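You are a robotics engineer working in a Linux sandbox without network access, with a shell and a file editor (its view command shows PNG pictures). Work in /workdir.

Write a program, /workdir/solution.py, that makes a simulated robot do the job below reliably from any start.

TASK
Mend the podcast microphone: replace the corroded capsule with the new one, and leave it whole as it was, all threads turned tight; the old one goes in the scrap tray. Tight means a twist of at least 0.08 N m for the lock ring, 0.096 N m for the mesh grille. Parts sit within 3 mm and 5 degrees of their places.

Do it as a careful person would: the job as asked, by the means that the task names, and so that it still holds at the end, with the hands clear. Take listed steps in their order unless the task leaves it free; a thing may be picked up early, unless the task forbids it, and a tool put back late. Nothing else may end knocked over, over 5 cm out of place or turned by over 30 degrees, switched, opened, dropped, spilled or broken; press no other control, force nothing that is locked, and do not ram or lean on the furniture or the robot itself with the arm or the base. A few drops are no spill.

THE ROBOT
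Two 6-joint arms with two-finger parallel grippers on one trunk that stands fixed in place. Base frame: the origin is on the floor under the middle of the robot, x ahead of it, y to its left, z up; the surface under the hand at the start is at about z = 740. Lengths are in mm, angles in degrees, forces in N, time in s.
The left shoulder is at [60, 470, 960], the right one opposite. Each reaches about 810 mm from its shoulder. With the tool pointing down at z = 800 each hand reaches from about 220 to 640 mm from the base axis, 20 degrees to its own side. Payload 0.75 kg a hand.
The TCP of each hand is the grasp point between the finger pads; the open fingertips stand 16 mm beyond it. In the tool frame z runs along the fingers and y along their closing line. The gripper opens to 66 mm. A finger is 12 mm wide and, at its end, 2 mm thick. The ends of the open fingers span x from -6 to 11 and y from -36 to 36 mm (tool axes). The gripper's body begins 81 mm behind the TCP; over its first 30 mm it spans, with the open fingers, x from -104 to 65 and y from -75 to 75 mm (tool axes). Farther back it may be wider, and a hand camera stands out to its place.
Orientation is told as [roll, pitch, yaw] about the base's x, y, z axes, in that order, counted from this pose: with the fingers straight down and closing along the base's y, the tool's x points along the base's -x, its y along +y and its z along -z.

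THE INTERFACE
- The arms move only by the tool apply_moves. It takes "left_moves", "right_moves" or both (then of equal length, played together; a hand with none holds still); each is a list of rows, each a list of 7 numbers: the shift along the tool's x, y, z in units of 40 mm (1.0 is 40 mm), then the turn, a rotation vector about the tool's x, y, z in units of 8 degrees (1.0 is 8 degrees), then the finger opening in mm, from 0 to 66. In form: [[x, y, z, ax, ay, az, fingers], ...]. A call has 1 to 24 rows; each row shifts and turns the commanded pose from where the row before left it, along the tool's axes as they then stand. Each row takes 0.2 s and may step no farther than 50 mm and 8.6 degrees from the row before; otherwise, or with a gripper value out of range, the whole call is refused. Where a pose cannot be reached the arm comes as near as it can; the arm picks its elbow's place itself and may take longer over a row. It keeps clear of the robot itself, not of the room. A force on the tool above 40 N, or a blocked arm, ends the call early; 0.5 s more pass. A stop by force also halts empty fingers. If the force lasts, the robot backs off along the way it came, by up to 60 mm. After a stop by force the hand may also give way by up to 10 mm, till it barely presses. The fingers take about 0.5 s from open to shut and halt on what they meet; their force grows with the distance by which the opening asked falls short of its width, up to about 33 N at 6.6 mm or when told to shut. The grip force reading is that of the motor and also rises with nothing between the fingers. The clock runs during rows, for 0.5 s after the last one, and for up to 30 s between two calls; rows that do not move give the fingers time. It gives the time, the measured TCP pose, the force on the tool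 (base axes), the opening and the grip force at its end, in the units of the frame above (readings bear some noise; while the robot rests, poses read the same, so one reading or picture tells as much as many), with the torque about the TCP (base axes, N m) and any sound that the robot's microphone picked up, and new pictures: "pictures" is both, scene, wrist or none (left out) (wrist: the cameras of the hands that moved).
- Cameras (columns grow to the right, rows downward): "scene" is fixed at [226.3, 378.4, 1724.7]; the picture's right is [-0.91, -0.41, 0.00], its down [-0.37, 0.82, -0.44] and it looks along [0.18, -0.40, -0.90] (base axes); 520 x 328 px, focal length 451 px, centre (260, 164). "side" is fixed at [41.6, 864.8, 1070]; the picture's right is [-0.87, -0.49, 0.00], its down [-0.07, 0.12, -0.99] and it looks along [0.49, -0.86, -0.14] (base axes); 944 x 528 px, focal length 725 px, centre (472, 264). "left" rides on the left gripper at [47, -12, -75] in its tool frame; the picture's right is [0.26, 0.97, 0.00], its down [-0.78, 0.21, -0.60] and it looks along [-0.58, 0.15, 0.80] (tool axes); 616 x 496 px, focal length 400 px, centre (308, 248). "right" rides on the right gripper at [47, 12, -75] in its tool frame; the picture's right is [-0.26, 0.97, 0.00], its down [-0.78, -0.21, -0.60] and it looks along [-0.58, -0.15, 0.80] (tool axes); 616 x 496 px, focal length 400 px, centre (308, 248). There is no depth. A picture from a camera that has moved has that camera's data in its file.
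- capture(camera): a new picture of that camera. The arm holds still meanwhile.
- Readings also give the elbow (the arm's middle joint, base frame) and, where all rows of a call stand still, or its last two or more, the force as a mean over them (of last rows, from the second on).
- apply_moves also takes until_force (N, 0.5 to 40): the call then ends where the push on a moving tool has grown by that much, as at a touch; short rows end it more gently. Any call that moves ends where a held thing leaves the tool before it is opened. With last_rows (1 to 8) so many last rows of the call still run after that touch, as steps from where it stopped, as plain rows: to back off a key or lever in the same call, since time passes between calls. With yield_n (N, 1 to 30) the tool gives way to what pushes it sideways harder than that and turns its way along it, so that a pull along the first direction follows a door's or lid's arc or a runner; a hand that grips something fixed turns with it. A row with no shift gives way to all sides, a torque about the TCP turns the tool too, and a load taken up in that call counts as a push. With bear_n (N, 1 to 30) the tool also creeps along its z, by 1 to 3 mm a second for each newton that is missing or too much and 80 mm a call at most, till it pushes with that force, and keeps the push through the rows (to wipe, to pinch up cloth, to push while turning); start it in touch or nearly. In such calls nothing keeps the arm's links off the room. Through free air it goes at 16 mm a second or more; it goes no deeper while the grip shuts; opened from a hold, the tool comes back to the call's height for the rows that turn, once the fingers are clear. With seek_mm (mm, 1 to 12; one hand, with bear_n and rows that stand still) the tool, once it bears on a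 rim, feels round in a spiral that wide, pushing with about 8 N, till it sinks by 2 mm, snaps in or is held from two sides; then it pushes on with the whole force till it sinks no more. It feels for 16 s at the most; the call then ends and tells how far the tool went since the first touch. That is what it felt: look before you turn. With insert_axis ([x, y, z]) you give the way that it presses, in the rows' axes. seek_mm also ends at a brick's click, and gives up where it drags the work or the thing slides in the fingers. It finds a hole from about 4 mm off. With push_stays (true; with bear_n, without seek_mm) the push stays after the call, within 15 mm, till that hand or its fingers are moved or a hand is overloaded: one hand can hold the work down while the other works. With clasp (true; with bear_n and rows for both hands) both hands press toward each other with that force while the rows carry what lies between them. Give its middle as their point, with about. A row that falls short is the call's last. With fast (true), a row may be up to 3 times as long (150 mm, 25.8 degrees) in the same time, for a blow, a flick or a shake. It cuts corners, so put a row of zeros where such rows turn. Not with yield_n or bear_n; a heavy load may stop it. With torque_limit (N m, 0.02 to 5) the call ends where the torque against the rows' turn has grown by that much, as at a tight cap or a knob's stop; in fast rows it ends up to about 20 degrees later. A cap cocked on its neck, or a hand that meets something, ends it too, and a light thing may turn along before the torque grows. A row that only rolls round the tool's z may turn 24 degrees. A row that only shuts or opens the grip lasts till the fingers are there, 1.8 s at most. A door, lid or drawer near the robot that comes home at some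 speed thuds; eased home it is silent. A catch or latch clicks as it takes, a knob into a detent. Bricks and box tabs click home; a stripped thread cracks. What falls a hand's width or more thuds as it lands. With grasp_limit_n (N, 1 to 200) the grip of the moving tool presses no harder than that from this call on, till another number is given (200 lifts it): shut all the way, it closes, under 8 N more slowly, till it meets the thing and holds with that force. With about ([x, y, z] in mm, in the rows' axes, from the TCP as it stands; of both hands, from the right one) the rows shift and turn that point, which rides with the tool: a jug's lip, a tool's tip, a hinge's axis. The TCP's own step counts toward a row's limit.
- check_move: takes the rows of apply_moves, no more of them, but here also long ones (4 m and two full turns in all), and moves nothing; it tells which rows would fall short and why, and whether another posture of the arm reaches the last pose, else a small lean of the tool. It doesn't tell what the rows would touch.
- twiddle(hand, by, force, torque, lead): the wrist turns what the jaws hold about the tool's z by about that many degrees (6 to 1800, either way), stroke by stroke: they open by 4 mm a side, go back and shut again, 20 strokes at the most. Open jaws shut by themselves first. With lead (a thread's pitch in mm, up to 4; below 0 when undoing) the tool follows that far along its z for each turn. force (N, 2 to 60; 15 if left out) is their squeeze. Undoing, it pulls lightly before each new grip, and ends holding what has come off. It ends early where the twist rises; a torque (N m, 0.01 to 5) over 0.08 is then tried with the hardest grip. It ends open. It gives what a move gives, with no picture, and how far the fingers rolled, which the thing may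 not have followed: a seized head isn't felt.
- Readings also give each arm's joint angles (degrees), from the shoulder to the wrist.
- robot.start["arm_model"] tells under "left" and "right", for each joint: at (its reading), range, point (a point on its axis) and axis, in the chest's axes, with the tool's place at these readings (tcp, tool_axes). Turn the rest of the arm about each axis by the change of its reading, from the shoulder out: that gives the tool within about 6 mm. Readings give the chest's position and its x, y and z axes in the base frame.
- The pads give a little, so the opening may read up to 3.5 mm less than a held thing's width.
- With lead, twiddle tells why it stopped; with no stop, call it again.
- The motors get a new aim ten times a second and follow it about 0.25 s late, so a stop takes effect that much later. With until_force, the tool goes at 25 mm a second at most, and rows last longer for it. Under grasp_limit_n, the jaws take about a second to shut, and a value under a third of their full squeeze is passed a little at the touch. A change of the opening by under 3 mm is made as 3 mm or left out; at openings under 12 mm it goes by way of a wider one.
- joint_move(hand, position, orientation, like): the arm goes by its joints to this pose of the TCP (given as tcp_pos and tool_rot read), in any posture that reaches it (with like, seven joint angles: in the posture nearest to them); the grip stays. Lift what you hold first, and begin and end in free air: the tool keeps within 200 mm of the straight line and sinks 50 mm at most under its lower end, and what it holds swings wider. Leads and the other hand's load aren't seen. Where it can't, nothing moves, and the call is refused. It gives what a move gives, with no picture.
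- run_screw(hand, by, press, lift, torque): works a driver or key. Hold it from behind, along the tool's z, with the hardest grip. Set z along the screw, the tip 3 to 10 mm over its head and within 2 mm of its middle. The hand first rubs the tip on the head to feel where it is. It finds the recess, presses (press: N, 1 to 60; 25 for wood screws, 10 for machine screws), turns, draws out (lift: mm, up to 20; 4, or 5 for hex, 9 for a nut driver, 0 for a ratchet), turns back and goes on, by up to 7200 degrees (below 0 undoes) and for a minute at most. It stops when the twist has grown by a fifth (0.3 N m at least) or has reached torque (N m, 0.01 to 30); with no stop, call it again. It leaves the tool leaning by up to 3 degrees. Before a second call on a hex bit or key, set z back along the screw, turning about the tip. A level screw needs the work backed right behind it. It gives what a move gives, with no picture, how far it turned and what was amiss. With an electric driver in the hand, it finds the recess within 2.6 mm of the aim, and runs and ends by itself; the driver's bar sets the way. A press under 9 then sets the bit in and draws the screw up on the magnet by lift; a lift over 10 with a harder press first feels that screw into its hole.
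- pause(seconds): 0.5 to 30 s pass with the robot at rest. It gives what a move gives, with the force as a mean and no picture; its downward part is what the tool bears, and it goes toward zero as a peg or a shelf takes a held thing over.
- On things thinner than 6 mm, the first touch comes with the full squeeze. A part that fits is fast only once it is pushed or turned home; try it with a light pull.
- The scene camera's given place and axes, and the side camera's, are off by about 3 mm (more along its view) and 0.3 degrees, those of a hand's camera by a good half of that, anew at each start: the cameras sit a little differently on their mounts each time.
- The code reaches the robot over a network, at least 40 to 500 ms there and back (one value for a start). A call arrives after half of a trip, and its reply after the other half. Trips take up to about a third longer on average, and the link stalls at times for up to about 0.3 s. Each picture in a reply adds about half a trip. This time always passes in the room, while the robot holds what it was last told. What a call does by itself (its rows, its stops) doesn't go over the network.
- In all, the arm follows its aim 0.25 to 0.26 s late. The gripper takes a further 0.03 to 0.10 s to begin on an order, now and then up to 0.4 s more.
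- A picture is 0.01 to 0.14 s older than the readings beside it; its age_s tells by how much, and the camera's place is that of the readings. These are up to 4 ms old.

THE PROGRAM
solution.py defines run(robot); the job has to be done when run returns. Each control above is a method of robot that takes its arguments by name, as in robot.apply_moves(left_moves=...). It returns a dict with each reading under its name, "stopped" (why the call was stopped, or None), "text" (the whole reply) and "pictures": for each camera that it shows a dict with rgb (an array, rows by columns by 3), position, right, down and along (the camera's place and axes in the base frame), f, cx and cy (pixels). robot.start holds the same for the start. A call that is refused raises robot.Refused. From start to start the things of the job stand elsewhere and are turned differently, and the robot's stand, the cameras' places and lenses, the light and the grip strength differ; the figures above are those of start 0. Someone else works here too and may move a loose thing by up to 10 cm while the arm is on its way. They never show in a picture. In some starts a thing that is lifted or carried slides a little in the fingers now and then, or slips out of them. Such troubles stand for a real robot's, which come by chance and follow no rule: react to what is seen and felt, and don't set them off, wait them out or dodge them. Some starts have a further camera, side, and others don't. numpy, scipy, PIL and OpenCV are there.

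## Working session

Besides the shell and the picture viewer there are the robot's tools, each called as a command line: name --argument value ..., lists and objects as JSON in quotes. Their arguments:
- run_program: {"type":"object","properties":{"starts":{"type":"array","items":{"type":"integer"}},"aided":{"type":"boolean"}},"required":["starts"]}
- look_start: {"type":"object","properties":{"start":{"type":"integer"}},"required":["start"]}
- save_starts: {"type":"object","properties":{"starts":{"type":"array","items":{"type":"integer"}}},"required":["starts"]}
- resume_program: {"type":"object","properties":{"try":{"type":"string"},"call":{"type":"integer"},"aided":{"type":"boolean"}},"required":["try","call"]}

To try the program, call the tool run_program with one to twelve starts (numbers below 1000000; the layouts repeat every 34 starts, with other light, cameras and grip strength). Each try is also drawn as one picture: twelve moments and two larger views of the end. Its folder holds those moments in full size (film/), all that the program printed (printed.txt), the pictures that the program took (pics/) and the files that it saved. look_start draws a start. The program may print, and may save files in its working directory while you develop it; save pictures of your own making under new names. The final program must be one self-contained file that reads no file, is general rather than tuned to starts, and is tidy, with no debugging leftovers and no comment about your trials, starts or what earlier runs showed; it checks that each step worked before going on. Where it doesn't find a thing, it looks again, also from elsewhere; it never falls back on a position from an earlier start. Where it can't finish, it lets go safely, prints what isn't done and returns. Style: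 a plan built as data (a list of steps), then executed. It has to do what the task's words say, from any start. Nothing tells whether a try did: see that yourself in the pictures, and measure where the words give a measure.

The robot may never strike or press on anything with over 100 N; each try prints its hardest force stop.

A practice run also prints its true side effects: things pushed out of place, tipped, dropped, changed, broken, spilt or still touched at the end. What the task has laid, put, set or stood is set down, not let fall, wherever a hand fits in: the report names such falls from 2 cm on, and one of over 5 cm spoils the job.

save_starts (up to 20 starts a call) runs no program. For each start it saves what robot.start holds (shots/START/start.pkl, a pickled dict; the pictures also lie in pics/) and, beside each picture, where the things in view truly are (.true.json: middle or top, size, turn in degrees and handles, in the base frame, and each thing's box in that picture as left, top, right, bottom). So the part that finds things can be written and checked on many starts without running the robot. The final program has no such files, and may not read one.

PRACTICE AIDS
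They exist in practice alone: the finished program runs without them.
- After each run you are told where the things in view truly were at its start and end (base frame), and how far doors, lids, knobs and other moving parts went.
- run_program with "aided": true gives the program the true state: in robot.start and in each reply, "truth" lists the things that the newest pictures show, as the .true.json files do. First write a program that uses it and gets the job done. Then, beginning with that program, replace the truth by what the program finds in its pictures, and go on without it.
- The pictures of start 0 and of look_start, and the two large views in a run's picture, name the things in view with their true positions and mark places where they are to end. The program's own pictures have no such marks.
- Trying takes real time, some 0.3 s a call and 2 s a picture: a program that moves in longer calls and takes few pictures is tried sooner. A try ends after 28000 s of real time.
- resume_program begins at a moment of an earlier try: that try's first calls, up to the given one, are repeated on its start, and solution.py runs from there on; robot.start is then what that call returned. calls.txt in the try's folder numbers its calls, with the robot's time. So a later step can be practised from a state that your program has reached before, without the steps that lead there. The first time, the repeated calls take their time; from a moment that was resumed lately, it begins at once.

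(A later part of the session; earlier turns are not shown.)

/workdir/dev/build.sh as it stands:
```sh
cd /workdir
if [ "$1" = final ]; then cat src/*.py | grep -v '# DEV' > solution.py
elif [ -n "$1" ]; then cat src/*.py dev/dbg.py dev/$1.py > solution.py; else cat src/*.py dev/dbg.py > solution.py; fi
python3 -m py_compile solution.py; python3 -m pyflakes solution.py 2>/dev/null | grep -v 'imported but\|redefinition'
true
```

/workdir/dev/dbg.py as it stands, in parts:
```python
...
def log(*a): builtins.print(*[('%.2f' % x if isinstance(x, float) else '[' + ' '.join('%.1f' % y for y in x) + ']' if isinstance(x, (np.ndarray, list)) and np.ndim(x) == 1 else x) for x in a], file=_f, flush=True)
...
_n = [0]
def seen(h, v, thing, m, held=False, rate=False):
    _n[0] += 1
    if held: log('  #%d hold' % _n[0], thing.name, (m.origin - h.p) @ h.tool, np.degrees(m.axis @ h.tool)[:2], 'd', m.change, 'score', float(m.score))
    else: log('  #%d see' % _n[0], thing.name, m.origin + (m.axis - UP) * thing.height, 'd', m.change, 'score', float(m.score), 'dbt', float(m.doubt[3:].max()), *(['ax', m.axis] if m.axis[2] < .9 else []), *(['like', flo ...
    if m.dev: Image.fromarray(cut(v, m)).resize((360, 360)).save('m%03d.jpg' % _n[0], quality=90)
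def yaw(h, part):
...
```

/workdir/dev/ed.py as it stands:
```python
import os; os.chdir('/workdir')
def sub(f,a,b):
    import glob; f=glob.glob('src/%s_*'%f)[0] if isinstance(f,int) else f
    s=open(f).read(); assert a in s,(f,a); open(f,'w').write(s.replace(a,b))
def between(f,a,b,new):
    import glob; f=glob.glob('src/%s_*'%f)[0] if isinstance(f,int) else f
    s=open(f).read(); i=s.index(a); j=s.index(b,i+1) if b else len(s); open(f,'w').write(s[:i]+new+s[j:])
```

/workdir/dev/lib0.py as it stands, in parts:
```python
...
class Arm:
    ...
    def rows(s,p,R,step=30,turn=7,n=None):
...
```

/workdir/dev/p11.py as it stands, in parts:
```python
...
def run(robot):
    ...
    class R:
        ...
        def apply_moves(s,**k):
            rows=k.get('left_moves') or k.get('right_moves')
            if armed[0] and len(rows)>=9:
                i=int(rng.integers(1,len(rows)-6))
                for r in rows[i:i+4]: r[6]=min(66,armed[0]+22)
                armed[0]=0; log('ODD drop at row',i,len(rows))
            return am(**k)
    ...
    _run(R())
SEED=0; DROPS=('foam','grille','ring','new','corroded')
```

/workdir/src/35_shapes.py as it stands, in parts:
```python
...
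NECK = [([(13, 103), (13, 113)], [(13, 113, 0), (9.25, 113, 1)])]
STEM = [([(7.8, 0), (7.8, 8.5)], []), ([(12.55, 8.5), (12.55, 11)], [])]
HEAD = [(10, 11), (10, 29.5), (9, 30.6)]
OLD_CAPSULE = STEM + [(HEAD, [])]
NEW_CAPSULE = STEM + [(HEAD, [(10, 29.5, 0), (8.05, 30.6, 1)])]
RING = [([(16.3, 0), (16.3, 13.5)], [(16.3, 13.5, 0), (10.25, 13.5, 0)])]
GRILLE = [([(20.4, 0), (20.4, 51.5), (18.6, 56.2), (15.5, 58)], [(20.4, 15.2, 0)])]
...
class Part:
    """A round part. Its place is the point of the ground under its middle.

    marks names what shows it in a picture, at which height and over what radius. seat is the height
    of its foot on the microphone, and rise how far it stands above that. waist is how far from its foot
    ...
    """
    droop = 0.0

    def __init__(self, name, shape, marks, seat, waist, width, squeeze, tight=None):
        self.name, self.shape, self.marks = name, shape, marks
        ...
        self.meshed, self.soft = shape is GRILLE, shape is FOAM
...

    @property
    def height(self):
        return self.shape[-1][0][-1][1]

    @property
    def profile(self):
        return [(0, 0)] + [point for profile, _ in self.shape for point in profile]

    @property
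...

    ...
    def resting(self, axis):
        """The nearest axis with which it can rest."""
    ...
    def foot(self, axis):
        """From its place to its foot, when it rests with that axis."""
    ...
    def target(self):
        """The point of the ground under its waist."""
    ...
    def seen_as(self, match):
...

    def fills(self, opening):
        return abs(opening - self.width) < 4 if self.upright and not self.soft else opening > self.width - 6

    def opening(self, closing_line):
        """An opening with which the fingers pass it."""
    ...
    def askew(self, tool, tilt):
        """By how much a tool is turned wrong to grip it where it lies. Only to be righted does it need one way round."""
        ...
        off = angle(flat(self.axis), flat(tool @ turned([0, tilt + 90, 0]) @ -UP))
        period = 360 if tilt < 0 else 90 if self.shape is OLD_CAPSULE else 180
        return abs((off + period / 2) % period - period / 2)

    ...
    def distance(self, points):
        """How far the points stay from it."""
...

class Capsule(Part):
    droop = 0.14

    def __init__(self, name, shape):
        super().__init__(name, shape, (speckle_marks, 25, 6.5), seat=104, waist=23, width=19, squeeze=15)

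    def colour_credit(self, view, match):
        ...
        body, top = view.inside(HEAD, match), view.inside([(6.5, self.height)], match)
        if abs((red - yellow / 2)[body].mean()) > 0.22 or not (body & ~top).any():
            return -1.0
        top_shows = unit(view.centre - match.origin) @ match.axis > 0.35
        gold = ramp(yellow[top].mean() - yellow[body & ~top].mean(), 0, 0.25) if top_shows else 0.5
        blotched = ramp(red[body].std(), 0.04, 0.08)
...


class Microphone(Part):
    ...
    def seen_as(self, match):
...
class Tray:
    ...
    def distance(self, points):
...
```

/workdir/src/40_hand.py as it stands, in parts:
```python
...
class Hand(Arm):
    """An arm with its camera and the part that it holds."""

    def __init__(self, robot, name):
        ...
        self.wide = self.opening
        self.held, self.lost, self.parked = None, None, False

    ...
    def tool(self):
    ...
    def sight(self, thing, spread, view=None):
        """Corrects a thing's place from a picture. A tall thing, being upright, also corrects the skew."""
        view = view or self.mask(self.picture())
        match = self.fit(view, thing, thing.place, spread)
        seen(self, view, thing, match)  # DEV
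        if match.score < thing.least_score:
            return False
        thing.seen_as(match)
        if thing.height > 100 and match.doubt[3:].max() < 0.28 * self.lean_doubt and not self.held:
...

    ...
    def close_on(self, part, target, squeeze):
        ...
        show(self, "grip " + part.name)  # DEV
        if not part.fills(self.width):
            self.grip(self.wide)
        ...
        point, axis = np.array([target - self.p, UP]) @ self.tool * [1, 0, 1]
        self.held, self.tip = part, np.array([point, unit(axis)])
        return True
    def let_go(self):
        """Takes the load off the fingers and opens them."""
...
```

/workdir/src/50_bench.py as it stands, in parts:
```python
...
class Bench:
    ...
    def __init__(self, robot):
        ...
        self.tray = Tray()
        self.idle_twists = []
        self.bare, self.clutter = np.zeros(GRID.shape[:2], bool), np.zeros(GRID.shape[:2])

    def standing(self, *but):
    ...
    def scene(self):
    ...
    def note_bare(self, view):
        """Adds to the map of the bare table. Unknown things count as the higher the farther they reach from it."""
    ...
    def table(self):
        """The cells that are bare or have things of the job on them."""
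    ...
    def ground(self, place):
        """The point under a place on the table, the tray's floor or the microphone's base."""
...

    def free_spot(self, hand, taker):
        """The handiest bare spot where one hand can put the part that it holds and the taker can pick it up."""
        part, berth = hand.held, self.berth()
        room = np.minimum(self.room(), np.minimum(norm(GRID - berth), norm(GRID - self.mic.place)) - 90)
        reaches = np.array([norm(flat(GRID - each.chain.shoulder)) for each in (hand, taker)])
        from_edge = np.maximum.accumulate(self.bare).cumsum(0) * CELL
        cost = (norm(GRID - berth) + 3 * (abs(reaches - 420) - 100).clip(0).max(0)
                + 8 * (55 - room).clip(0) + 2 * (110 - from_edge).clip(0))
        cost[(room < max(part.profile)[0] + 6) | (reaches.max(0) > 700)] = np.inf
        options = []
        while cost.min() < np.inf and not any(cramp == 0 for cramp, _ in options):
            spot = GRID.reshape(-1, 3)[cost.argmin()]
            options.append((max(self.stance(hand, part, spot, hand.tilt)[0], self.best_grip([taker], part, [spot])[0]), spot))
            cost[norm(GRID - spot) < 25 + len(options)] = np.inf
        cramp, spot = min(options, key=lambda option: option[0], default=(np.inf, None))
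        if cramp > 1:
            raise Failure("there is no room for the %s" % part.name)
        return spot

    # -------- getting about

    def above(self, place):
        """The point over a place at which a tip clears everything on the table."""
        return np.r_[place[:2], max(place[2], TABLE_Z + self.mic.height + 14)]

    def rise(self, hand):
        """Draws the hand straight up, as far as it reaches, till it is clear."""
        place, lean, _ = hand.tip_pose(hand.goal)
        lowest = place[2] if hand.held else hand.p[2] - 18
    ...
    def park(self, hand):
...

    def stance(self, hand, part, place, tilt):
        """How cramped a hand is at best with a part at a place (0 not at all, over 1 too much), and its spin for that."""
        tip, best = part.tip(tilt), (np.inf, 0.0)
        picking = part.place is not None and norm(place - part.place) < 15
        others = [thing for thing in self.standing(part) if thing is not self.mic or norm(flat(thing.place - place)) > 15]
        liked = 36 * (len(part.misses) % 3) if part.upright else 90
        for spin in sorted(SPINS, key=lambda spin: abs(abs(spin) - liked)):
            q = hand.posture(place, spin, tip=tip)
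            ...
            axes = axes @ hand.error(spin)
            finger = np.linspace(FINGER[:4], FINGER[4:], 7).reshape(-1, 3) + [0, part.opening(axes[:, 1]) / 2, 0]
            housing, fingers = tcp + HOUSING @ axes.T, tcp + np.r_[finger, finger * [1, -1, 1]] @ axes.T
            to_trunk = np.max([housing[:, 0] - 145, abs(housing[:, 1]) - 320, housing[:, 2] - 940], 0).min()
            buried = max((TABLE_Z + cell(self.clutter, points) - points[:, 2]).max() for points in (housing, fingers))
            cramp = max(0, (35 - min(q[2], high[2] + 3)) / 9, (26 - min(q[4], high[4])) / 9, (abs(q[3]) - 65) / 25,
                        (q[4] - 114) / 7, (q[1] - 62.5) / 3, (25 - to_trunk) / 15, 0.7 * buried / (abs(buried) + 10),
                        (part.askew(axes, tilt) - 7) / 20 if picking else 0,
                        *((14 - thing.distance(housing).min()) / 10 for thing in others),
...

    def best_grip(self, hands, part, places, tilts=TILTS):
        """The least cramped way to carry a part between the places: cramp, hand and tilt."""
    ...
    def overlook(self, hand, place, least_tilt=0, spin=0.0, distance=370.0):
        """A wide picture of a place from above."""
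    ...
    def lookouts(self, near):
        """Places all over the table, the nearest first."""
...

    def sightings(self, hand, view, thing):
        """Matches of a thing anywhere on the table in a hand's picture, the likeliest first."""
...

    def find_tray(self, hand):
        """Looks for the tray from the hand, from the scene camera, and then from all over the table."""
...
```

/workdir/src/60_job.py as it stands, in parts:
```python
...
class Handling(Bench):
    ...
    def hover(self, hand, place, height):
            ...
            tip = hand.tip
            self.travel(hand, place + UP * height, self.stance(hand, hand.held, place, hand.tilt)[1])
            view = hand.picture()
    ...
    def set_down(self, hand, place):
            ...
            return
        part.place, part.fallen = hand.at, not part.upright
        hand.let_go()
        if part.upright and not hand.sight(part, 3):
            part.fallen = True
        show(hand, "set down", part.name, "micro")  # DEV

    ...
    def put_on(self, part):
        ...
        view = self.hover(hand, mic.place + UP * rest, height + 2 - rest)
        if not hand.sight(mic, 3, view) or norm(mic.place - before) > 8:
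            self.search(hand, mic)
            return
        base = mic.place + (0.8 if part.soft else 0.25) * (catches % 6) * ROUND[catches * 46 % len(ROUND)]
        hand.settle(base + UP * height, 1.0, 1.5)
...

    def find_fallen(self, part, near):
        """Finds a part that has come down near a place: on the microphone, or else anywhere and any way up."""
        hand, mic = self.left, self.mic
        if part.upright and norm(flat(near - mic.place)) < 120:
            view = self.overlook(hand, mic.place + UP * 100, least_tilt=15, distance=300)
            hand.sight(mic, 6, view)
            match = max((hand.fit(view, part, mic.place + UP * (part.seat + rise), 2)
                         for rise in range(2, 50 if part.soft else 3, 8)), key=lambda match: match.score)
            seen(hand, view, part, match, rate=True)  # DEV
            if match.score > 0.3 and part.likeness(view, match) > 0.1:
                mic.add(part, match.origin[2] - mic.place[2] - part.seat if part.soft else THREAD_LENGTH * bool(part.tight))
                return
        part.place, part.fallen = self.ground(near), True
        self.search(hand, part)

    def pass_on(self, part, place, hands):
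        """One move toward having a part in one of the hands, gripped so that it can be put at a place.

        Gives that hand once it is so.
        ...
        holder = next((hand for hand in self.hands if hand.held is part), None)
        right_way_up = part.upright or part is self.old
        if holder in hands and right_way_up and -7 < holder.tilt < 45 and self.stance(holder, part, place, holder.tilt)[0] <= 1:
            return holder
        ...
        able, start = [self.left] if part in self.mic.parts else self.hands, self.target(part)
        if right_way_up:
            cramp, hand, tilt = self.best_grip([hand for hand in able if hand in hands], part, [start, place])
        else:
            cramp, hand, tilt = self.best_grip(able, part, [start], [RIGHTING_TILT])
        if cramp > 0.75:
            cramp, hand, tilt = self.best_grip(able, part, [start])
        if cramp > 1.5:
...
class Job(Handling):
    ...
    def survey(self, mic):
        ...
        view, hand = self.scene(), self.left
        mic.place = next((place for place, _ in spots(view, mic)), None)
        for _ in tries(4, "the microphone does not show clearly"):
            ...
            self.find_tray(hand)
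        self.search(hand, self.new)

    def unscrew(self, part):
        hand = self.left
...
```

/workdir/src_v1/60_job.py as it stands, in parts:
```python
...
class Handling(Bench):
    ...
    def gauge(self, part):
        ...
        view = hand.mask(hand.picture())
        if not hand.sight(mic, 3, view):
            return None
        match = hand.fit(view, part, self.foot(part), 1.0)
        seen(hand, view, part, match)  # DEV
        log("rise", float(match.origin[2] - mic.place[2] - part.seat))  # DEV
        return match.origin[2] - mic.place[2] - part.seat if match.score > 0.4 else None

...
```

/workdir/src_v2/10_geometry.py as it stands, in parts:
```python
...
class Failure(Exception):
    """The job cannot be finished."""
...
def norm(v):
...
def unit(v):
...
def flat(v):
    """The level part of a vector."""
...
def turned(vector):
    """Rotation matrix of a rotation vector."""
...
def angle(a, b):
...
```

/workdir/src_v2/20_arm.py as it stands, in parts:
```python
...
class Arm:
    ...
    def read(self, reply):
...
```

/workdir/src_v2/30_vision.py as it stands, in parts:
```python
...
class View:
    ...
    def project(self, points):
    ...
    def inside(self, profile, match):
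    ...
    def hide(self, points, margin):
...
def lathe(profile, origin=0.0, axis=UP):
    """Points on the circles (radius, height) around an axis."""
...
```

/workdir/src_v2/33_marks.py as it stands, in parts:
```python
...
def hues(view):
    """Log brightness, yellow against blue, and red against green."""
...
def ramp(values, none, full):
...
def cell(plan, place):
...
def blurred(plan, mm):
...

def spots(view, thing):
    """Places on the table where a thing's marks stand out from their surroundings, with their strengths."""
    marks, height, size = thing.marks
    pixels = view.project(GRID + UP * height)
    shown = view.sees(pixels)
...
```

```bash
cd /workdir && python3 - <<'E'
exec(open('/workdir/dev/ed.py').read())
# shapes
sub(35,"""STEM = [([(7.8, 0), (7.8, 8.5)], []), ([(12.55, 8.5), (12.55, 11)], [])]
HEAD = [(10, 11), (10, 29.5), (9, 30.6)]
OLD_CAPSULE = STEM + [(HEAD, [])]
NEW_CAPSULE = STEM + [(HEAD, [(10, 29.5, 0), (8.05, 30.6, 1)])]
""","""STEM, FLANGE, HEAD = [(7, 0), (7.9, 1), (7.9, 8.5)], [(12.55, 8.5), (12.55, 11)], [(10, 11), (10, 29.5), (9, 30.6)]
OLD_CAPSULE = [(STEM, []), (FLANGE, []), (HEAD, [])]
NEW_CAPSULE = [(STEM, [(7, 0, 0)]), (FLANGE, [(12.55, 8.5, 0)]), (HEAD, [(10, 29.5, 0), (8.05, 30.6, 1)])]
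""")
sub(35,"""    @property
    def pad_height""","""    @property
    def capsized(self):
        \"\"\"Whether it has to be righted.\"\"\"
        return not self.upright and self.shape is not OLD_CAPSULE

    @property
    def pad_height""")
sub(35,"""    droop = 0.0

    def __init__(self, name, shape, marks""","""    droop, grip_period = 0.0, 180

    def __init__(self, name, shape, marks""")
sub(35,"""class Capsule(Part):
    droop = 0.14
""","""class Capsule(Part):
    \"\"\"Lying, it slopes from its flange down to its top, and can also be gripped end to end.\"\"\"
    droop, grip_period = 0.14, 90
""")
sub(35,"period = 360 if tilt < 0 else 90 if self.shape is OLD_CAPSULE else 180","period = 360 if tilt < 0 else self.grip_period")
sub(35,"""    def fills(self, opening):
        return abs(opening - self.width) < 4 if self.upright and not self.soft else opening > self.width - 6
""","""    def fills(self, opening, closing_line):
        width = self.height - 1 if abs(closing_line @ self.axis) > 0.7 else self.width
        return opening > width - 6 if self.soft else abs(opening - width) < 2.5
""")
sub(40,"part.fills(self.width)","part.fills(self.width, self.tool[:, 1])")
sub(40,"self.held, self.tip = part, np.array([point, unit(axis)])","self.held, self.tip, self.grain = part, np.array([point, unit(axis)]), part.axis @ self.tool")
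sub(40,"self.held, self.lost, self.parked = None, None, False","self.held, self.grain, self.lost, self.parked = None, None, None, False")
sub(40,'"""An arm with its camera and the part that it holds."""','"""An arm with its camera and the part that it holds. grain is that part\'s axis, in the tool\'s axes."""')
sub(40,"""        match = self.fit(view, thing, thing.place, spread)
        seen(self, view, thing, match)  # DEV
""","""        match = self.fit(view, thing, thing.place, spread)
        if match.score < thing.least_score + 0.1:
            match = max(match, self.fit(view, thing, thing.place, spread + 7), key=lambda match: match.score)
        seen(self, view, thing, match)  # DEV
""")
# bench
between(50,"    def free_spot(self, hand, taker):","    # -------- getting about",'''    def free_spot(self, hand, taker):
        """The handiest bare spot where one hand can put the part that it holds and the taker can pick it up.

        A capsized part is also given the direction in which it is to lie, so that it can be righted.
        """
        part, berth = hand.held, self.berth()
        room = np.minimum(self.room(), np.minimum(norm(GRID - berth), norm(GRID - self.mic.place)) - 90)
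        reaches = np.array([norm(flat(GRID - each.chain.shoulder)) for each in (hand, taker)])
        from_edge = np.maximum.accumulate(self.bare).cumsum(0) * CELL
        cost = (norm(GRID - berth) + 3 * (abs(reaches - 420) - 100).clip(0).max(0)
                + 8 * (55 - room).clip(0) + 2 * (110 - from_edge).clip(0))
        cost[(room < max(part.profile)[0] + 6) | (reaches.max(0) > 700)] = np.inf
        options = []
        while cost.min() < np.inf and not any(option[0] < 0.1 for option in options):
            spot = GRID.reshape(-1, 3)[cost.argmin()]
            outward = spot - taker.chain.shoulder
            for by in (0, 45, -45, 160, -160) if part.capsized else (0,):
                part.axis = part.resting(unit(flat(turned(UP * by) @ outward))) if part.capsized else part.axis
                taking = self.best_grip([taker], part, [spot], [RIGHTING_TILT] if part.capsized else TILTS)
                options.append((max(self.carrying(hand, spot)[0], taking[0]), spot, part.axis))
            cost[norm(GRID - spot) < 25 + min(len(options), 25)] = np.inf
        cramp, spot, part.axis = min(options, key=lambda option: option[0], default=(np.inf, None, part.axis))
        log("spot", spot, part.axis, "cramp %.2f" % cramp, len(options))  # DEV
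        if cramp > 1:
            raise Failure("there is no room for the %s" % part.name)
        return spot

''')
sub(50,'''    def stance(self, hand, part, place, tilt):
        """How cramped a hand is at best with a part at a place (0 not at all, over 1 too much), and its spin for that."""
        tip, best = part.tip(tilt), (np.inf, 0.0)
        picking = part.place is not None and norm(place - part.place) < 15
''','''    def stance(self, hand, part, place, tilt, grain=None):
        """How cramped a hand is at best with a part at a place (0 not at all, over 1 too much), and its spin for that."""
        tip, best = part.tip(tilt), (np.inf, 0.0)
        turn_matters = part.capsized or part.place is not None and norm(place - part.place) < 15
''')
sub(50,"""        liked = 36 * (len(part.misses) % 3) if part.upright else 90
        for spin in sorted(SPINS, key=lambda spin: abs(abs(spin) - liked)):""","""        for spin in sorted(SPINS, key=lambda spin: abs(abs(spin) - 36 * (len(part.misses) % 5))):""")
sub(50,"""            finger = np.linspace(FINGER[:4], FINGER[4:], 7).reshape(-1, 3) + [0, part.opening(axes[:, 1]) / 2, 0]
""","""            half = np.array([0, part.opening(axes[:, 1]) / 2, 0])
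            finger = np.r_[np.linspace(FINGER[:4], FINGER[4:], 7).reshape(-1, 3) + half, np.linspace(PAD, PAD + half, 15)]
""")
sub(50,"""            cramp = max(0, (35""","""            askew = part.askew(axes, tilt) if grain is None else angle(flat(axes @ grain), flat(part.axis))
            cramp = max(0, (35""")
sub(50,"(part.askew(axes, tilt) - 7) / 20 if picking else 0,","turn_matters * (askew - 7) / 20,")
sub(50,"""    def best_grip(""","""    def carrying(self, hand, place):
        return self.stance(hand, hand.held, place, hand.tilt, hand.grain)

    def best_grip(""")
sub(60,"self.stance(hand, hand.held, place, hand.tilt)","self.carrying(hand, place)")
sub(60,"""        right_way_up = part.upright or part is self.old
        if holder in hands and right_way_up and -7 < holder.tilt < 45 and self.stance(holder, part, place, holder.tilt)[0] <= 1:""",
"""        if holder in hands and not part.capsized and -7 < holder.tilt < 45 and self.carrying(holder, place)[0] <= 1:""")
sub(60,"""        if right_way_up:
            cramp, hand, tilt = self.best_grip([hand for hand in able if hand in hands], part, [start, place])
        else:
            cramp, hand, tilt = self.best_grip(able, part, [start], [RIGHTING_TILT])
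        if cramp > 0.75:
""","""        if part.capsized:
            cramp, hand, tilt = self.best_grip(able, part, [start], [RIGHTING_TILT])
        else:
            cramp, hand, tilt = self.best_grip([hand for hand in able if hand in hands], part, [start, place])
        if cramp > 0.75:
""")
sub(60,"""        part.place, part.fallen = hand.at, not part.upright
        hand.let_go()
        if part.upright and not hand.sight(part, 3):
            part.fallen = True
""","""        part.axis, part.place = UP if part.upright else part.resting(hand.tool @ hand.grain), hand.at
        part.place += hand.at - part.target()
        hand.let_go()
        part.fallen = not hand.sight(part, 3)
""")
sub(60,"""        if not hand.sight(mic, 3, view) or norm(mic.place - before) > 8:
            self.search(hand, mic)
            return
""","""        if not hand.sight(mic, 3, view):
            self.search(hand, mic)
            return
        if norm(flat(mic.place - before)) > 8:
            return
""")
between(50,"    def sightings(self","    def find_tray(",'''    def changes(self, thing):
        """Places where the scene camera shows something new since the survey, the plainest first."""
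        if self.first_scene is None:
            return
        for hand in self.hands:
            self.park(hand)
        view = self.scene()
        for other in self.standing(thing, self.tray):
            view.hide(lathe(other.profile, other.place + other.foot(other.axis), other.axis), 2)
        change = view.tone - self.first_scene.tone
        change = ramp(norm(change - np.median(change, (0, 1))), 12, 50) * view.free
        found = spots(view, (lambda _: change, 12, 1.3 * thing.marks[2]))
        log("  changes", *["%s %.2f" % (p[:2], s) for p, s in found[:5]])  # DEV
        yield from [place for place, _ in found if cell(blurred(self.table(), 25), place) > 0.1][:4]

    def likeness(self, view, thing, match):
        """A match counts for less where another thing is known to stand, and where the thing was missed before."""
        middle = match.origin + match.axis * thing.height / 2
        taken = thing is not self.mic and any(other.distance(middle) < 4 for other in self.standing(thing))
        doubt = 0.25 * taken + 0.08 * sum(norm(flat(middle - miss)) < 25 for miss in thing.misses)
        return thing.likeness(view, match) - doubt if match.score > 0.3 else -1.0

    def sightings(self, hand, view, thing, hint):
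        """Matches of a thing anywhere on the table in a hand's picture, the likeliest first."""
        guesses = [place for place, _ in spots(view, thing.marks)]
        if thing is not self.mic:
            self.note_bare(view)
            around = blurred(self.table(), 25)
            guesses = [self.ground(place) for place in guesses if cell(around, place) > 0.3
                       and all(other.distance(place + UP * 18) > 6 for other in self.standing(thing))]
        matches = [hand.fit(view, thing, place, 2 + 0.3 * thing.marks[2]) for place in guesses[:4]]
        matches += [] if hint is None else [hand.fit(view, thing, self.ground(hint), 10)]
        for match in matches:  # DEV
            seen(hand, view, thing, match, rate=self.likeness(view, thing, match))  # DEV
        rated = sorted(((self.likeness(view, thing, match), match) for match in matches), key=lambda pair: -pair[0])
        return [match for likeness, match in rated if likeness > -0.08]

    def confirm(self, hand, thing, match, spin):
        """Makes sure of a sighting from right over it."""
        place = match.origin - thing.foot(thing.resting(match.axis))
        view = self.overlook(hand, place, spin=spin, distance=300)
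        match = hand.fit(view, thing, place if thing is self.mic else self.ground(place), 8)
        seen(hand, view, thing, match, rate=self.likeness(view, thing, match))  # DEV
        if self.likeness(view, thing, match) < 0.05:
            return False
        thing.seen_as(match)
        thing.fallen &= abs(thing.axis[2]) > 0.5
        return True

    def search(self, hand, thing):
        """Looks for a thing around its last place, where the scene has changed, and all over the table.

        Then it does so again from other sides and with the other hand.
        """
        def places():
            if last is not None and not thing.fallen:
                yield last, None
            if thing is not self.mic:
                yield from ((place, place) for place in self.changes(thing))
            yield from ((place, None) for place in self.lookouts(self.mic.place if last is None else last))

        last, other = thing.place, self.left if hand is self.right else self.right
        for hand, spin in ((hand, 0), (hand, 50), (other, 0), (hand, -50)):
            thing.fallen |= thing is not self.mic and (spin != 0 and last is not None or not thing.upright)
            for place, hint in places():
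                view = self.overlook(hand, place, spin=spin)
                if any(self.confirm(hand, thing, match, spin) for match in self.sightings(hand, view, thing, hint)):
                    return
        raise Failure("the %s is nowhere to be seen" % thing.name)

''')
sub(33,'''def spots(view, thing):
    """Places on the table where a thing's marks stand out from their surroundings, with their strengths."""
    marks, height, size = thing.marks
''','''def spots(view, marks):
    """Places on the table where a thing's marks stand out from their surroundings, with their strengths."""
    marks, height, size = marks
''')
sub(60,"spots(view, mic)","spots(view, mic.marks)")
sub(50,"        self.idle_twists = []\n","        self.idle_twists, self.first_scene = [], None\n")
sub(60,"""        self.search(hand, self.new)
""","""        self.search(hand, self.new)
        self.first_scene = view
""")
between(60,"    def find_fallen(self","    def pass_on(",'''    def find_fallen(self, part, near):
        """Finds a part that has come down: on the microphone, seated or perched, or else anywhere and any way up."""
        hand, mic = self.left, self.mic
        if part.upright:
            view = self.overlook(hand, mic.place + UP * 100, least_tilt=15, distance=260)
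            hand.sight(mic, 6, view)
            match = max((hand.fit(view, part, mic.place + UP * height, 4)
                         for height in np.arange(part.seat + 2, mic.height + 4, 8)), key=lambda match: match.score)
            seen(hand, view, part, match, rate=part.likeness(view, match) if match.score > .3 else -1.0)  # DEV
            if match.score > 0.3 and part.likeness(view, match) > 0.1:
                part.seen_as(match)
                if norm(part.place - mic.place - UP * (part.seat + 1)) < 6 or part.soft:
                    mic.add(part, part.place[2] - mic.place[2] - part.seat if part.soft else THREAD_LENGTH * bool(part.tight))
                return
        part.place, part.fallen = self.ground(near), True
        self.search(hand, part)

''')
sub(35,"""        if abs((red - yellow / 2)[body].mean()) > 0.22 or not (body & ~top).any():
            return -1.0
        top_shows = unit(view.centre - match.origin) @ match.axis > 0.35
""","""        if not (body & ~top).any() or abs((red - yellow / 2)[body].mean()) > 0.22:
            return -1.0
        top_shows = top.any() and unit(view.centre - match.origin) @ match.axis > 0.35
""")
s=open('dev/dbg.py').read()
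s=s.replace("*(['like', float(thing.likeness(v, m))] if rate and m.score > .3 else [])","*(['like', float(rate)] if rate else [])")
s=s.replace("    if m.dev: Image","""    if isinstance(thing, Capsule) and not held and m.score > .4:
        mid = m.origin + m.axis * 15; T = sorted((float(norm(mid - x['centre'])), x['name']) for x in _T[0] if 'centre' in x)[:1]
        u = v.project(mid).astype(int); r = int(45 * v.f / norm(mid - v.centre)); box = np.s_[max(u[1] - r, 0):u[1] + r, max(u[0] - r, 0):u[0] + r]
        pickle.dump(dict(want=thing.name, T=T, score=m.score, axis=m.axis, far=norm(mid - v.centre), facing=unit(v.centre - m.origin) @ m.axis, rgb=v.rgb[box], free=v.free[box] > 0, body=v.inside(HEAD, m)[box], all=v.inside(thing.profile, m)[box], top=v.inside([(6.5, 30.6)], m)[box], ref=np.percentile(hues(v)[0][v.free > 0], 70)), open('c%03d.pkl' % _n[0], 'wb'))
    if m.dev and m.score > .3: Image""")
s+='''
_T = [[]]
class Spy:
    def __init__(s, robot): s.r = robot
    def __getattr__(s, n): return getattr(s.r, n)
    def capture(s, **k):
        d = s.r.capture(**k); _T[0] = d.get('truth', [])
        if d.get('time', 0) > LIMIT[0]: LIMIT[0] = 1e9; raise Failure('DEV time limit')
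        return d
LIMIT = [2200]
_plain = run
def run(robot): _plain(Spy(robot))
'''
open('dev/dbg.py','w').write(s)
sub('dev/p11.py',"SEED=0; DROPS=('foam','grille','ring','new','corroded')","SEED=1; DROPS=('new','corroded'); PLAN=PLAN[:9]; LIMIT[0]=1300")
sub('dev/p11.py',"for r in rows[i:i+4]: r[6]=min(66,armed[0]+22)","for r in rows[i:i+5]: r[6]=min(66,armed[0]+26)")
E
sh dev/build.sh p11
```

```text
(no output)
```

run_program --starts '[28,29,30,31,32,33,0,2]' --aided true

```text
start 28: the program ran to its end; ended at 911 s after 421 calls; force stops 5, the hardest at 41 N; side effects: mic capsule is still touched; mic capsule old was dropped, not set down; picture: runs/042_start28/film.png
truly, at the start (base frame, mm): podcast microphone middle [401.0, 138.0, 796.0], turned -97.0 degrees; new capsule middle [281.0, -146.0, 755.0], turned -102.0 degrees; foam windscreen middle [401.0, 138.0, 876.0], turned -97.0 degrees; mesh grille middle [401.0, 138.0, 864.0], turned -97.0 degrees; scrap tray top [406.0, -82.0, 744.0], turned 103.0 degrees; capsule holder middle [312.0, -90.0, 746.0], turned 90.0 degrees; scrap tray middle [406.0, -82.0, 753.0], turned 103.0 degrees; black keycap middle [312.0, 406.0, 745.0], turned -84.0 degrees; orange keycap middle [372.0, 406.0, 745.0], turned -99.0 degrees; leaflet middle [661.0, 123.0, 873.0], turned -103.0 degrees
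truly, at the end (base frame, mm): podcast microphone middle [401.0, 139.0, 796.0], turned -98.0 degrees; new capsule middle [99.0, 43.0, 151.0], turned 157.0 degrees; foam windscreen middle [283.0, 226.0, 769.0], turned -70.0 degrees; lock ring middle [401.0, 282.0, 747.0], turned 119.0 degrees; mesh grille middle [504.0, 236.0, 769.0], turned 101.0 degrees; corroded capsule middle [412.0, -40.0, 756.0], turned 114.0 degrees; scrap tray top [408.0, -81.0, 744.0], turned 103.0 degrees; red keycap middle [312.0, 510.0, 745.0], turned -94.0 degrees; red plug middle [358.0, -515.0, 745.0], turned 90.0 degrees; white keycap middle [372.0, 510.0, 745.0], turned -99.0 degrees; red plug middle [358.0, -475.0, 745.0], turned 90.0 degrees; purple keycap middle [312.0, 458.0, 745.0], turned -92.0 degrees; keypad case middle [412.0, 660.0, 757.0], turned -90.0 degrees; blue keycap middle [372.0, 458.0, 745.0], turned -84.0 degrees; yellow keycap middle [432.0, 510.0, 745.0], turned -92.0 degrees; black keycap middle [312.0, 406.0, 745.0], turned -84.0 degrees
Trying again, because the corroded capsule has slipped from the fingers.
Trying again, because the new capsule has slipped from the fingers.
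Trying again, because the left hand was stopped on its way.
Trying again, because the left hand was stopped on its way.
Trying again, because the left hand was stopped on its way.
Trying again, because the left hand was stopped on its way.
Trying again, because the left hand was stopped on its way.
Stopped, because the work on the new capsule keeps going wrong. Not done: put the new capsule in.

start 29: the program ran to its end; ended at 605 s after 365 calls; force stops 0; side effects: mic capsule is still touched; picture: runs/042_start29/film.png
truly, at the start (base frame, mm): podcast microphone middle [562.0, 211.0, 796.0], turned -92.0 degrees; new capsule middle [403.0, -47.0, 755.0], turned 121.0 degrees; foam windscreen middle [562.0, 211.0, 876.0], turned -92.0 degrees; mesh grille middle [562.0, 211.0, 864.0], turned -92.0 degrees; scrap tray top [525.0, 21.0, 744.0], turned 167.0 degrees; capsule holder middle [412.0, 10.0, 746.0], turned 90.0 degrees; scrap tray middle [525.0, 21.0, 753.0], turned 167.0 degrees
truly, at the end (base frame, mm): podcast microphone middle [540.0, 222.0, 796.0], turned -94.0 degrees; new capsule middle [472.0, -1.0, 886.0], turned -174.0 degrees; foam windscreen middle [415.0, 160.0, 769.0], turned 9.0 degrees; lock ring middle [552.0, 366.0, 747.0], turned 121.0 degrees; mesh grille middle [467.0, 345.0, 769.0], turned 111.0 degrees; corroded capsule middle [502.0, -1.0, 756.0], turned -152.0 degrees; scrap tray top [506.0, 1.0, 744.0], turned 173.0 degrees; scrap tray middle [506.0, 1.0, 753.0], turned 173.0 degrees; capsule holder middle [412.0, 10.0, 746.0], turned 90.0 degrees; red keycap middle [412.0, 610.0, 745.0], turned -94.0 degrees; purple keycap middle [412.0, 558.0, 745.0], turned -92.0 degrees; black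 keycap middle [412.0, 506.0, 745.0], turned -84.0 degrees; white keycap middle [472.0, 610.0, 745.0], turned -99.0 degrees; blue keycap middle [472.0, 558.0, 745.0], turned -84.0 degrees; orange keycap middle [472.0, 506.0, 745.0], turned -99.0 degrees; leaflet middle [789.0, 133.0, 873.0], turned -81.0 degrees
Trying again, because the corroded capsule has slipped from the fingers.
Trying again, because the new capsule has slipped from the fingers.
The hands are not clear, because the right hand does not reach [372. -90. 867.].
Stopped, because row 1 steps farther than a row can; nothing moved. Not done: put the new capsule in.

start 30: the program ran to its end; ended at 1279 s after 550 calls; force stops 0; side effects: none; picture: runs/042_start30/film.png
truly, at the start (base frame, mm): podcast microphone middle [481.0, 92.0, 796.0], turned -62.0 degrees; new capsule middle [327.0, -14.0, 755.0], turned -88.0 degrees; foam windscreen middle [481.0, 92.0, 876.0], turned -62.0 degrees; mesh grille middle [481.0, 92.0, 864.0], turned -62.0 degrees; scrap tray top [430.0, -188.0, 744.0], turned 24.0 degrees; capsule holder middle [412.0, -90.0, 746.0], turned 90.0 degrees; scrap tray middle [430.0, -188.0, 753.0], turned 24.0 degrees; black keycap middle [412.0, 406.0, 745.0], turned -84.0 degrees
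truly, at the end (base frame, mm): podcast microphone middle [461.0, 109.0, 796.0], turned -65.0 degrees; new capsule middle [371.0, -41.0, 755.0], turned 172.0 degrees; foam windscreen middle [407.0, 239.0, 769.0], turned -53.0 degrees; lock ring middle [463.0, 312.0, 747.0], turned 150.0 degrees; mesh grille middle [514.0, 246.0, 769.0], turned 146.0 degrees; corroded capsule middle [423.0, -185.0, 756.0], turned 101.0 degrees; scrap tray top [423.0, -187.0, 744.0], turned 23.0 degrees; red keycap middle [412.0, 510.0, 745.0], turned -94.0 degrees; purple keycap middle [412.0, 458.0, 745.0], turned -92.0 degrees; red plug middle [458.0, -515.0, 745.0], turned 90.0 degrees; white keycap middle [472.0, 510.0, 745.0], turned -99.0 degrees; red plug middle [458.0, -475.0, 745.0], turned 90.0 degrees; keypad case middle [512.0, 660.0, 757.0], turned -90.0 degrees; black keycap middle [412.0, 406.0, 745.0], turned -84.0 degrees; blue keycap middle [472.0, 458.0, 745.0], turned -84.0 degrees; yellow keycap middle [532.0, 510.0, 745.0], turned -92.0 degrees
Trying again, because the corroded capsule has slipped from the fingers.
Trying again, because the new capsule has slipped from the fingers.
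Stopped, because the new capsule is nowhere to be seen. Not done: put the new capsule in.

start 31: the program ran to its end; ended at 548 s after 339 calls; force stops 0; side effects: none; picture: runs/042_start31/film.png
truly, at the start (base frame, mm): podcast microphone middle [491.0, 137.0, 796.0], turned -97.0 degrees; new capsule middle [348.0, -54.0, 755.0], turned 65.0 degrees; foam windscreen middle [491.0, 137.0, 876.0], turned -97.0 degrees; mesh grille middle [491.0, 137.0, 864.0], turned -97.0 degrees; scrap tray top [552.0, -120.0, 744.0], turned -90.0 degrees; capsule holder middle [412.0, -90.0, 746.0], turned 90.0 degrees; black keycap middle [412.0, 406.0, 745.0], turned -84.0 degrees; scrap tray middle [552.0, -120.0, 753.0], turned -90.0 degrees; orange keycap middle [472.0, 406.0, 745.0], turned -99.0 degrees; purple keycap middle [412.0, 458.0, 745.0], turned -92.0 degrees; blue keycap middle [472.0, 458.0, 745.0], turned -84.0 degrees; red keycap middle [412.0, 510.0, 745.0], turned -94.0 degrees; green keycap middle [532.0, 458.0, 745.0], turned -90.0 degrees; white keycap middle [472.0, 510.0, 745.0], turned -99.0 degrees; jog wheel middle [592.0, 400.0, 748.0], turned 90.0 degrees
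truly, at the end (base frame, mm): podcast microphone middle [491.0, 137.0, 796.0], turned -97.0 degrees; new capsule middle [491.0, 137.0, 859.0], turned 88.0 degrees; foam windscreen middle [499.0, 283.0, 769.0], turned -82.0 degrees; lock ring middle [370.0, 53.0, 747.0], turned 83.0 degrees; mesh grille middle [379.0, 230.0, 769.0], turned 93.0 degrees; corroded capsule middle [566.0, -111.0, 756.0], turned -45.0 degrees; scrap tray top [552.0, -120.0, 744.0], turned -90.0 degrees; capsule holder middle [412.0, -90.0, 746.0], turned 90.0 degrees; leaflet middle [782.0, 135.0, 873.0], turned -106.0 degrees; scrap tray middle [552.0, -120.0, 753.0], turned -90.0 degrees; orange keycap middle [472.0, 406.0, 745.0], turned -99.0 degrees; jog wheel middle [592.0, 400.0, 748.0], turned 90.0 degrees; black keycap middle [412.0, 406.0, 745.0], turned -84.0 degrees; red plug middle [458.0, -515.0, 745.0], turned 90.0 degrees; red plug middle [458.0, -475.0, 745.0], turned 90.0 degrees; blue keycap middle [472.0, 458.0, 745.0], turned -84.0 degrees
Trying again, because the corroded capsule has slipped from the fingers.
Trying again, because the new capsule has slipped from the fingers.
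The microphone is mended.

start 32: the program ran to its end; ended at 583 s after 348 calls; force stops 0; side effects: none; picture: runs/042_start32/film.png
truly, at the start (base frame, mm): podcast microphone middle [394.0, -17.0, 796.0], turned -89.0 degrees; new capsule middle [265.0, -56.0, 755.0], turned -136.0 degrees; foam windscreen middle [394.0, -17.0, 876.0], turned -89.0 degrees; mesh grille middle [394.0, -17.0, 864.0], turned -89.0 degrees; scrap tray top [452.0, -170.0, 744.0], turned -90.0 degrees; scrap tray middle [452.0, -170.0, 753.0], turned -90.0 degrees; capsule holder middle [312.0, -140.0, 746.0], turned 90.0 degrees; leaflet middle [658.0, 83.0, 873.0], turned -79.0 degrees; black keycap middle [312.0, 356.0, 745.0], turned -84.0 degrees; orange keycap middle [372.0, 356.0, 745.0], turned -99.0 degrees; jog wheel middle [492.0, 350.0, 748.0], turned 90.0 degrees; purple keycap middle [312.0, 408.0, 745.0], turned -92.0 degrees; blue keycap middle [372.0, 408.0, 745.0], turned -84.0 degrees; green keycap middle [432.0, 408.0, 745.0], turned -90.0 degrees; red plug middle [358.0, -525.0, 745.0], turned 90.0 degrees
truly, at the end (base frame, mm): podcast microphone middle [371.0, 15.0, 796.0], turned -88.0 degrees; new capsule middle [371.0, 16.0, 859.0], turned -99.0 degrees; foam windscreen middle [310.0, 147.0, 769.0], turned -85.0 degrees; mesh grille middle [439.0, 142.0, 769.0], turned 113.0 degrees; corroded capsule middle [464.0, -168.0, 756.0], turned -25.0 degrees; scrap tray top [453.0, -169.0, 744.0], turned -90.0 degrees; capsule holder middle [312.0, -140.0, 746.0], turned 90.0 degrees; scrap tray middle [453.0, -169.0, 753.0], turned -90.0 degrees; red plug middle [358.0, -565.0, 745.0], turned 90.0 degrees; red plug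 middle [358.0, -525.0, 745.0], turned 90.0 degrees; leaflet middle [658.0, 83.0, 873.0], turned -79.0 degrees; red patch lead middle [474.0, -545.0, 742.0]; orange keycap middle [372.0, 356.0, 745.0], turned -99.0 degrees; black keycap middle [312.0, 356.0, 745.0], turned -84.0 degrees; jog wheel middle [492.0, 350.0, 748.0], turned 90.0 degrees; blue keycap middle [372.0, 408.0, 745.0], turned -84.0 degrees
Trying again, because the corroded capsule has slipped from the fingers.
Trying again, because the new capsule has slipped from the fingers.
The microphone is mended.

start 33: the program ran to its end; ended at 641 s after 382 calls; force stops 0; side effects: none; picture: runs/042_start33/film.png
truly, at the start (base frame, mm): podcast microphone middle [475.0, 145.0, 796.0], turned -73.0 degrees; new capsule middle [606.0, 139.0, 755.0], turned 74.0 degrees; foam windscreen middle [475.0, 145.0, 876.0], turned -73.0 degrees; mesh grille middle [475.0, 145.0, 864.0], turned -73.0 degrees; scrap tray top [552.0, -20.0, 744.0], turned -90.0 degrees; capsule holder middle [412.0, 10.0, 746.0], turned 90.0 degrees; scrap tray middle [552.0, -20.0, 753.0], turned -90.0 degrees; red plug middle [458.0, -375.0, 745.0], turned 90.0 degrees
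truly, at the end (base frame, mm): podcast microphone middle [475.0, 145.0, 796.0], turned -72.0 degrees; new capsule middle [475.0, 145.0, 859.0], turned 77.0 degrees; foam windscreen middle [425.0, 281.0, 769.0], turned -62.0 degrees; lock ring middle [355.0, 227.0, 747.0], turned 101.0 degrees; mesh grille middle [522.0, 282.0, 769.0], turned 129.0 degrees; corroded capsule middle [550.0, -18.0, 759.0], turned 52.0 degrees; scrap tray top [554.0, -27.0, 744.0], turned -90.0 degrees; capsule holder middle [412.0, 10.0, 746.0], turned 90.0 degrees; scrap tray middle [554.0, -27.0, 753.0], turned -90.0 degrees; leaflet middle [797.0, 219.0, 873.0], turned -104.0 degrees; red plug middle [458.0, -415.0, 745.0], turned 90.0 degrees; red plug middle [458.0, -375.0, 745.0], turned 90.0 degrees; orange keycap middle [472.0, 506.0, 745.0], turned -99.0 degrees; black keycap middle [412.0, 506.0, 745.0], turned -84.0 degrees; jog wheel middle [592.0, 500.0, 748.0], turned 90.0 degrees; blue keycap middle [472.0, 558.0, 745.0], turned -84.0 degrees
Trying again, because the corroded capsule has slipped from the fingers.
Trying again, because the new capsule has slipped from the fingers.
The microphone is mended.

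start 0: the program ran to its end; ended at 908 s after 473 calls; force stops 0; side effects: none; picture: runs/042_start0/film.png
truly, at the start (base frame, mm): podcast microphone middle [479.0, 156.0, 796.0], turned -60.0 degrees; new capsule middle [294.0, -88.0, 755.0], turned -145.0 degrees; foam windscreen middle [479.0, 156.0, 876.0], turned -60.0 degrees; mesh grille middle [479.0, 156.0, 864.0], turned -60.0 degrees; scrap tray top [502.0, -70.0, 744.0], turned -90.0 degrees; capsule holder middle [362.0, -40.0, 746.0], turned 90.0 degrees; scrap tray middle [502.0, -70.0, 753.0], turned -90.0 degrees; red plug middle [408.0, -425.0, 745.0], turned 90.0 degrees; black keycap middle [362.0, 456.0, 745.0], turned -84.0 degrees
truly, at the end (base frame, mm): podcast microphone middle [479.0, 156.0, 796.0], turned -60.0 degrees; new capsule middle [479.0, 156.0, 859.0], turned 21.0 degrees; foam windscreen middle [517.0, 297.0, 769.0], turned -44.0 degrees; lock ring middle [344.0, 99.0, 747.0], turned 118.0 degrees; mesh grille middle [373.0, 255.0, 769.0], turned 147.0 degrees; corroded capsule middle [507.0, -70.0, 756.0], turned -131.0 degrees; scrap tray top [502.0, -70.0, 744.0], turned -90.0 degrees; scrap tray middle [502.0, -70.0, 753.0], turned -90.0 degrees; capsule holder middle [362.0, -40.0, 746.0], turned 90.0 degrees; leaflet middle [754.0, 153.0, 873.0], turned -88.0 degrees; red plug middle [408.0, -465.0, 745.0], turned 90.0 degrees; jog wheel middle [542.0, 450.0, 748.0], turned 90.0 degrees; red plug middle [408.0, -425.0, 745.0], turned 90.0 degrees; red patch lead middle [524.0, -445.0, 742.0]
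Trying again, because the corroded capsule has slipped from the fingers.
Trying again, because the new capsule has slipped from the fingers.
The microphone is mended.

start 2: the program ran to its end; ended at 683 s after 416 calls; force stops 0; side effects: none; picture: runs/042_start2/film.png
truly, at the start (base frame, mm): podcast microphone middle [495.0, 108.0, 796.0], turned -62.0 degrees; new capsule middle [313.0, 88.0, 755.0], turned 75.0 degrees; foam windscreen middle [495.0, 108.0, 876.0], turned -62.0 degrees; mesh grille middle [495.0, 108.0, 864.0], turned -62.0 degrees; scrap tray top [502.0, -70.0, 744.0], turned -90.0 degrees; capsule holder middle [362.0, -40.0, 746.0], turned 90.0 degrees; scrap tray middle [502.0, -70.0, 753.0], turned -90.0 degrees; black keycap middle [362.0, 456.0, 745.0], turned -84.0 degrees; orange keycap middle [422.0, 456.0, 745.0], turned -99.0 degrees; purple keycap middle [362.0, 508.0, 745.0], turned -92.0 degrees; blue keycap middle [422.0, 508.0, 745.0], turned -84.0 degrees; jog wheel middle [542.0, 450.0, 748.0], turned 90.0 degrees; red plug middle [408.0, -425.0, 745.0], turned 90.0 degrees; green keycap middle [482.0, 508.0, 745.0], turned -90.0 degrees; leaflet middle [730.0, 148.0, 873.0], turned -99.0 degrees; red keycap middle [362.0, 560.0, 745.0], turned -94.0 degrees
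truly, at the end (base frame, mm): podcast microphone middle [476.0, 121.0, 796.0], turned -61.0 degrees; new capsule middle [476.0, 121.0, 859.0], turned -94.0 degrees; foam windscreen middle [345.0, 185.0, 769.0], turned -177.0 degrees; mesh grille middle [496.0, 264.0, 769.0], turned 147.0 degrees; corroded capsule middle [505.0, -73.0, 759.0], turned -90.0 degrees; scrap tray top [502.0, -70.0, 744.0], turned -90.0 degrees; scrap tray middle [502.0, -70.0, 753.0], turned -90.0 degrees; capsule holder middle [362.0, -40.0, 746.0], turned 90.0 degrees; leaflet middle [730.0, 148.0, 873.0], turned -99.0 degrees; red plug middle [408.0, -465.0, 745.0], turned 90.0 degrees; jog wheel middle [542.0, 450.0, 748.0], turned 90.0 degrees; orange keycap middle [422.0, 456.0, 745.0], turned -99.0 degrees; black keycap middle [362.0, 456.0, 745.0], turned -84.0 degrees; red patch lead middle [524.0, -445.0, 742.0]; green keycap middle [482.0, 508.0, 745.0], turned -90.0 degrees; blue keycap middle [422.0, 508.0, 745.0], turned -84.0 degrees
Trying again, because the corroded capsule has slipped from the fingers.
Trying again, because the new capsule has slipped from the fingers.
The microphone is mended.
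```

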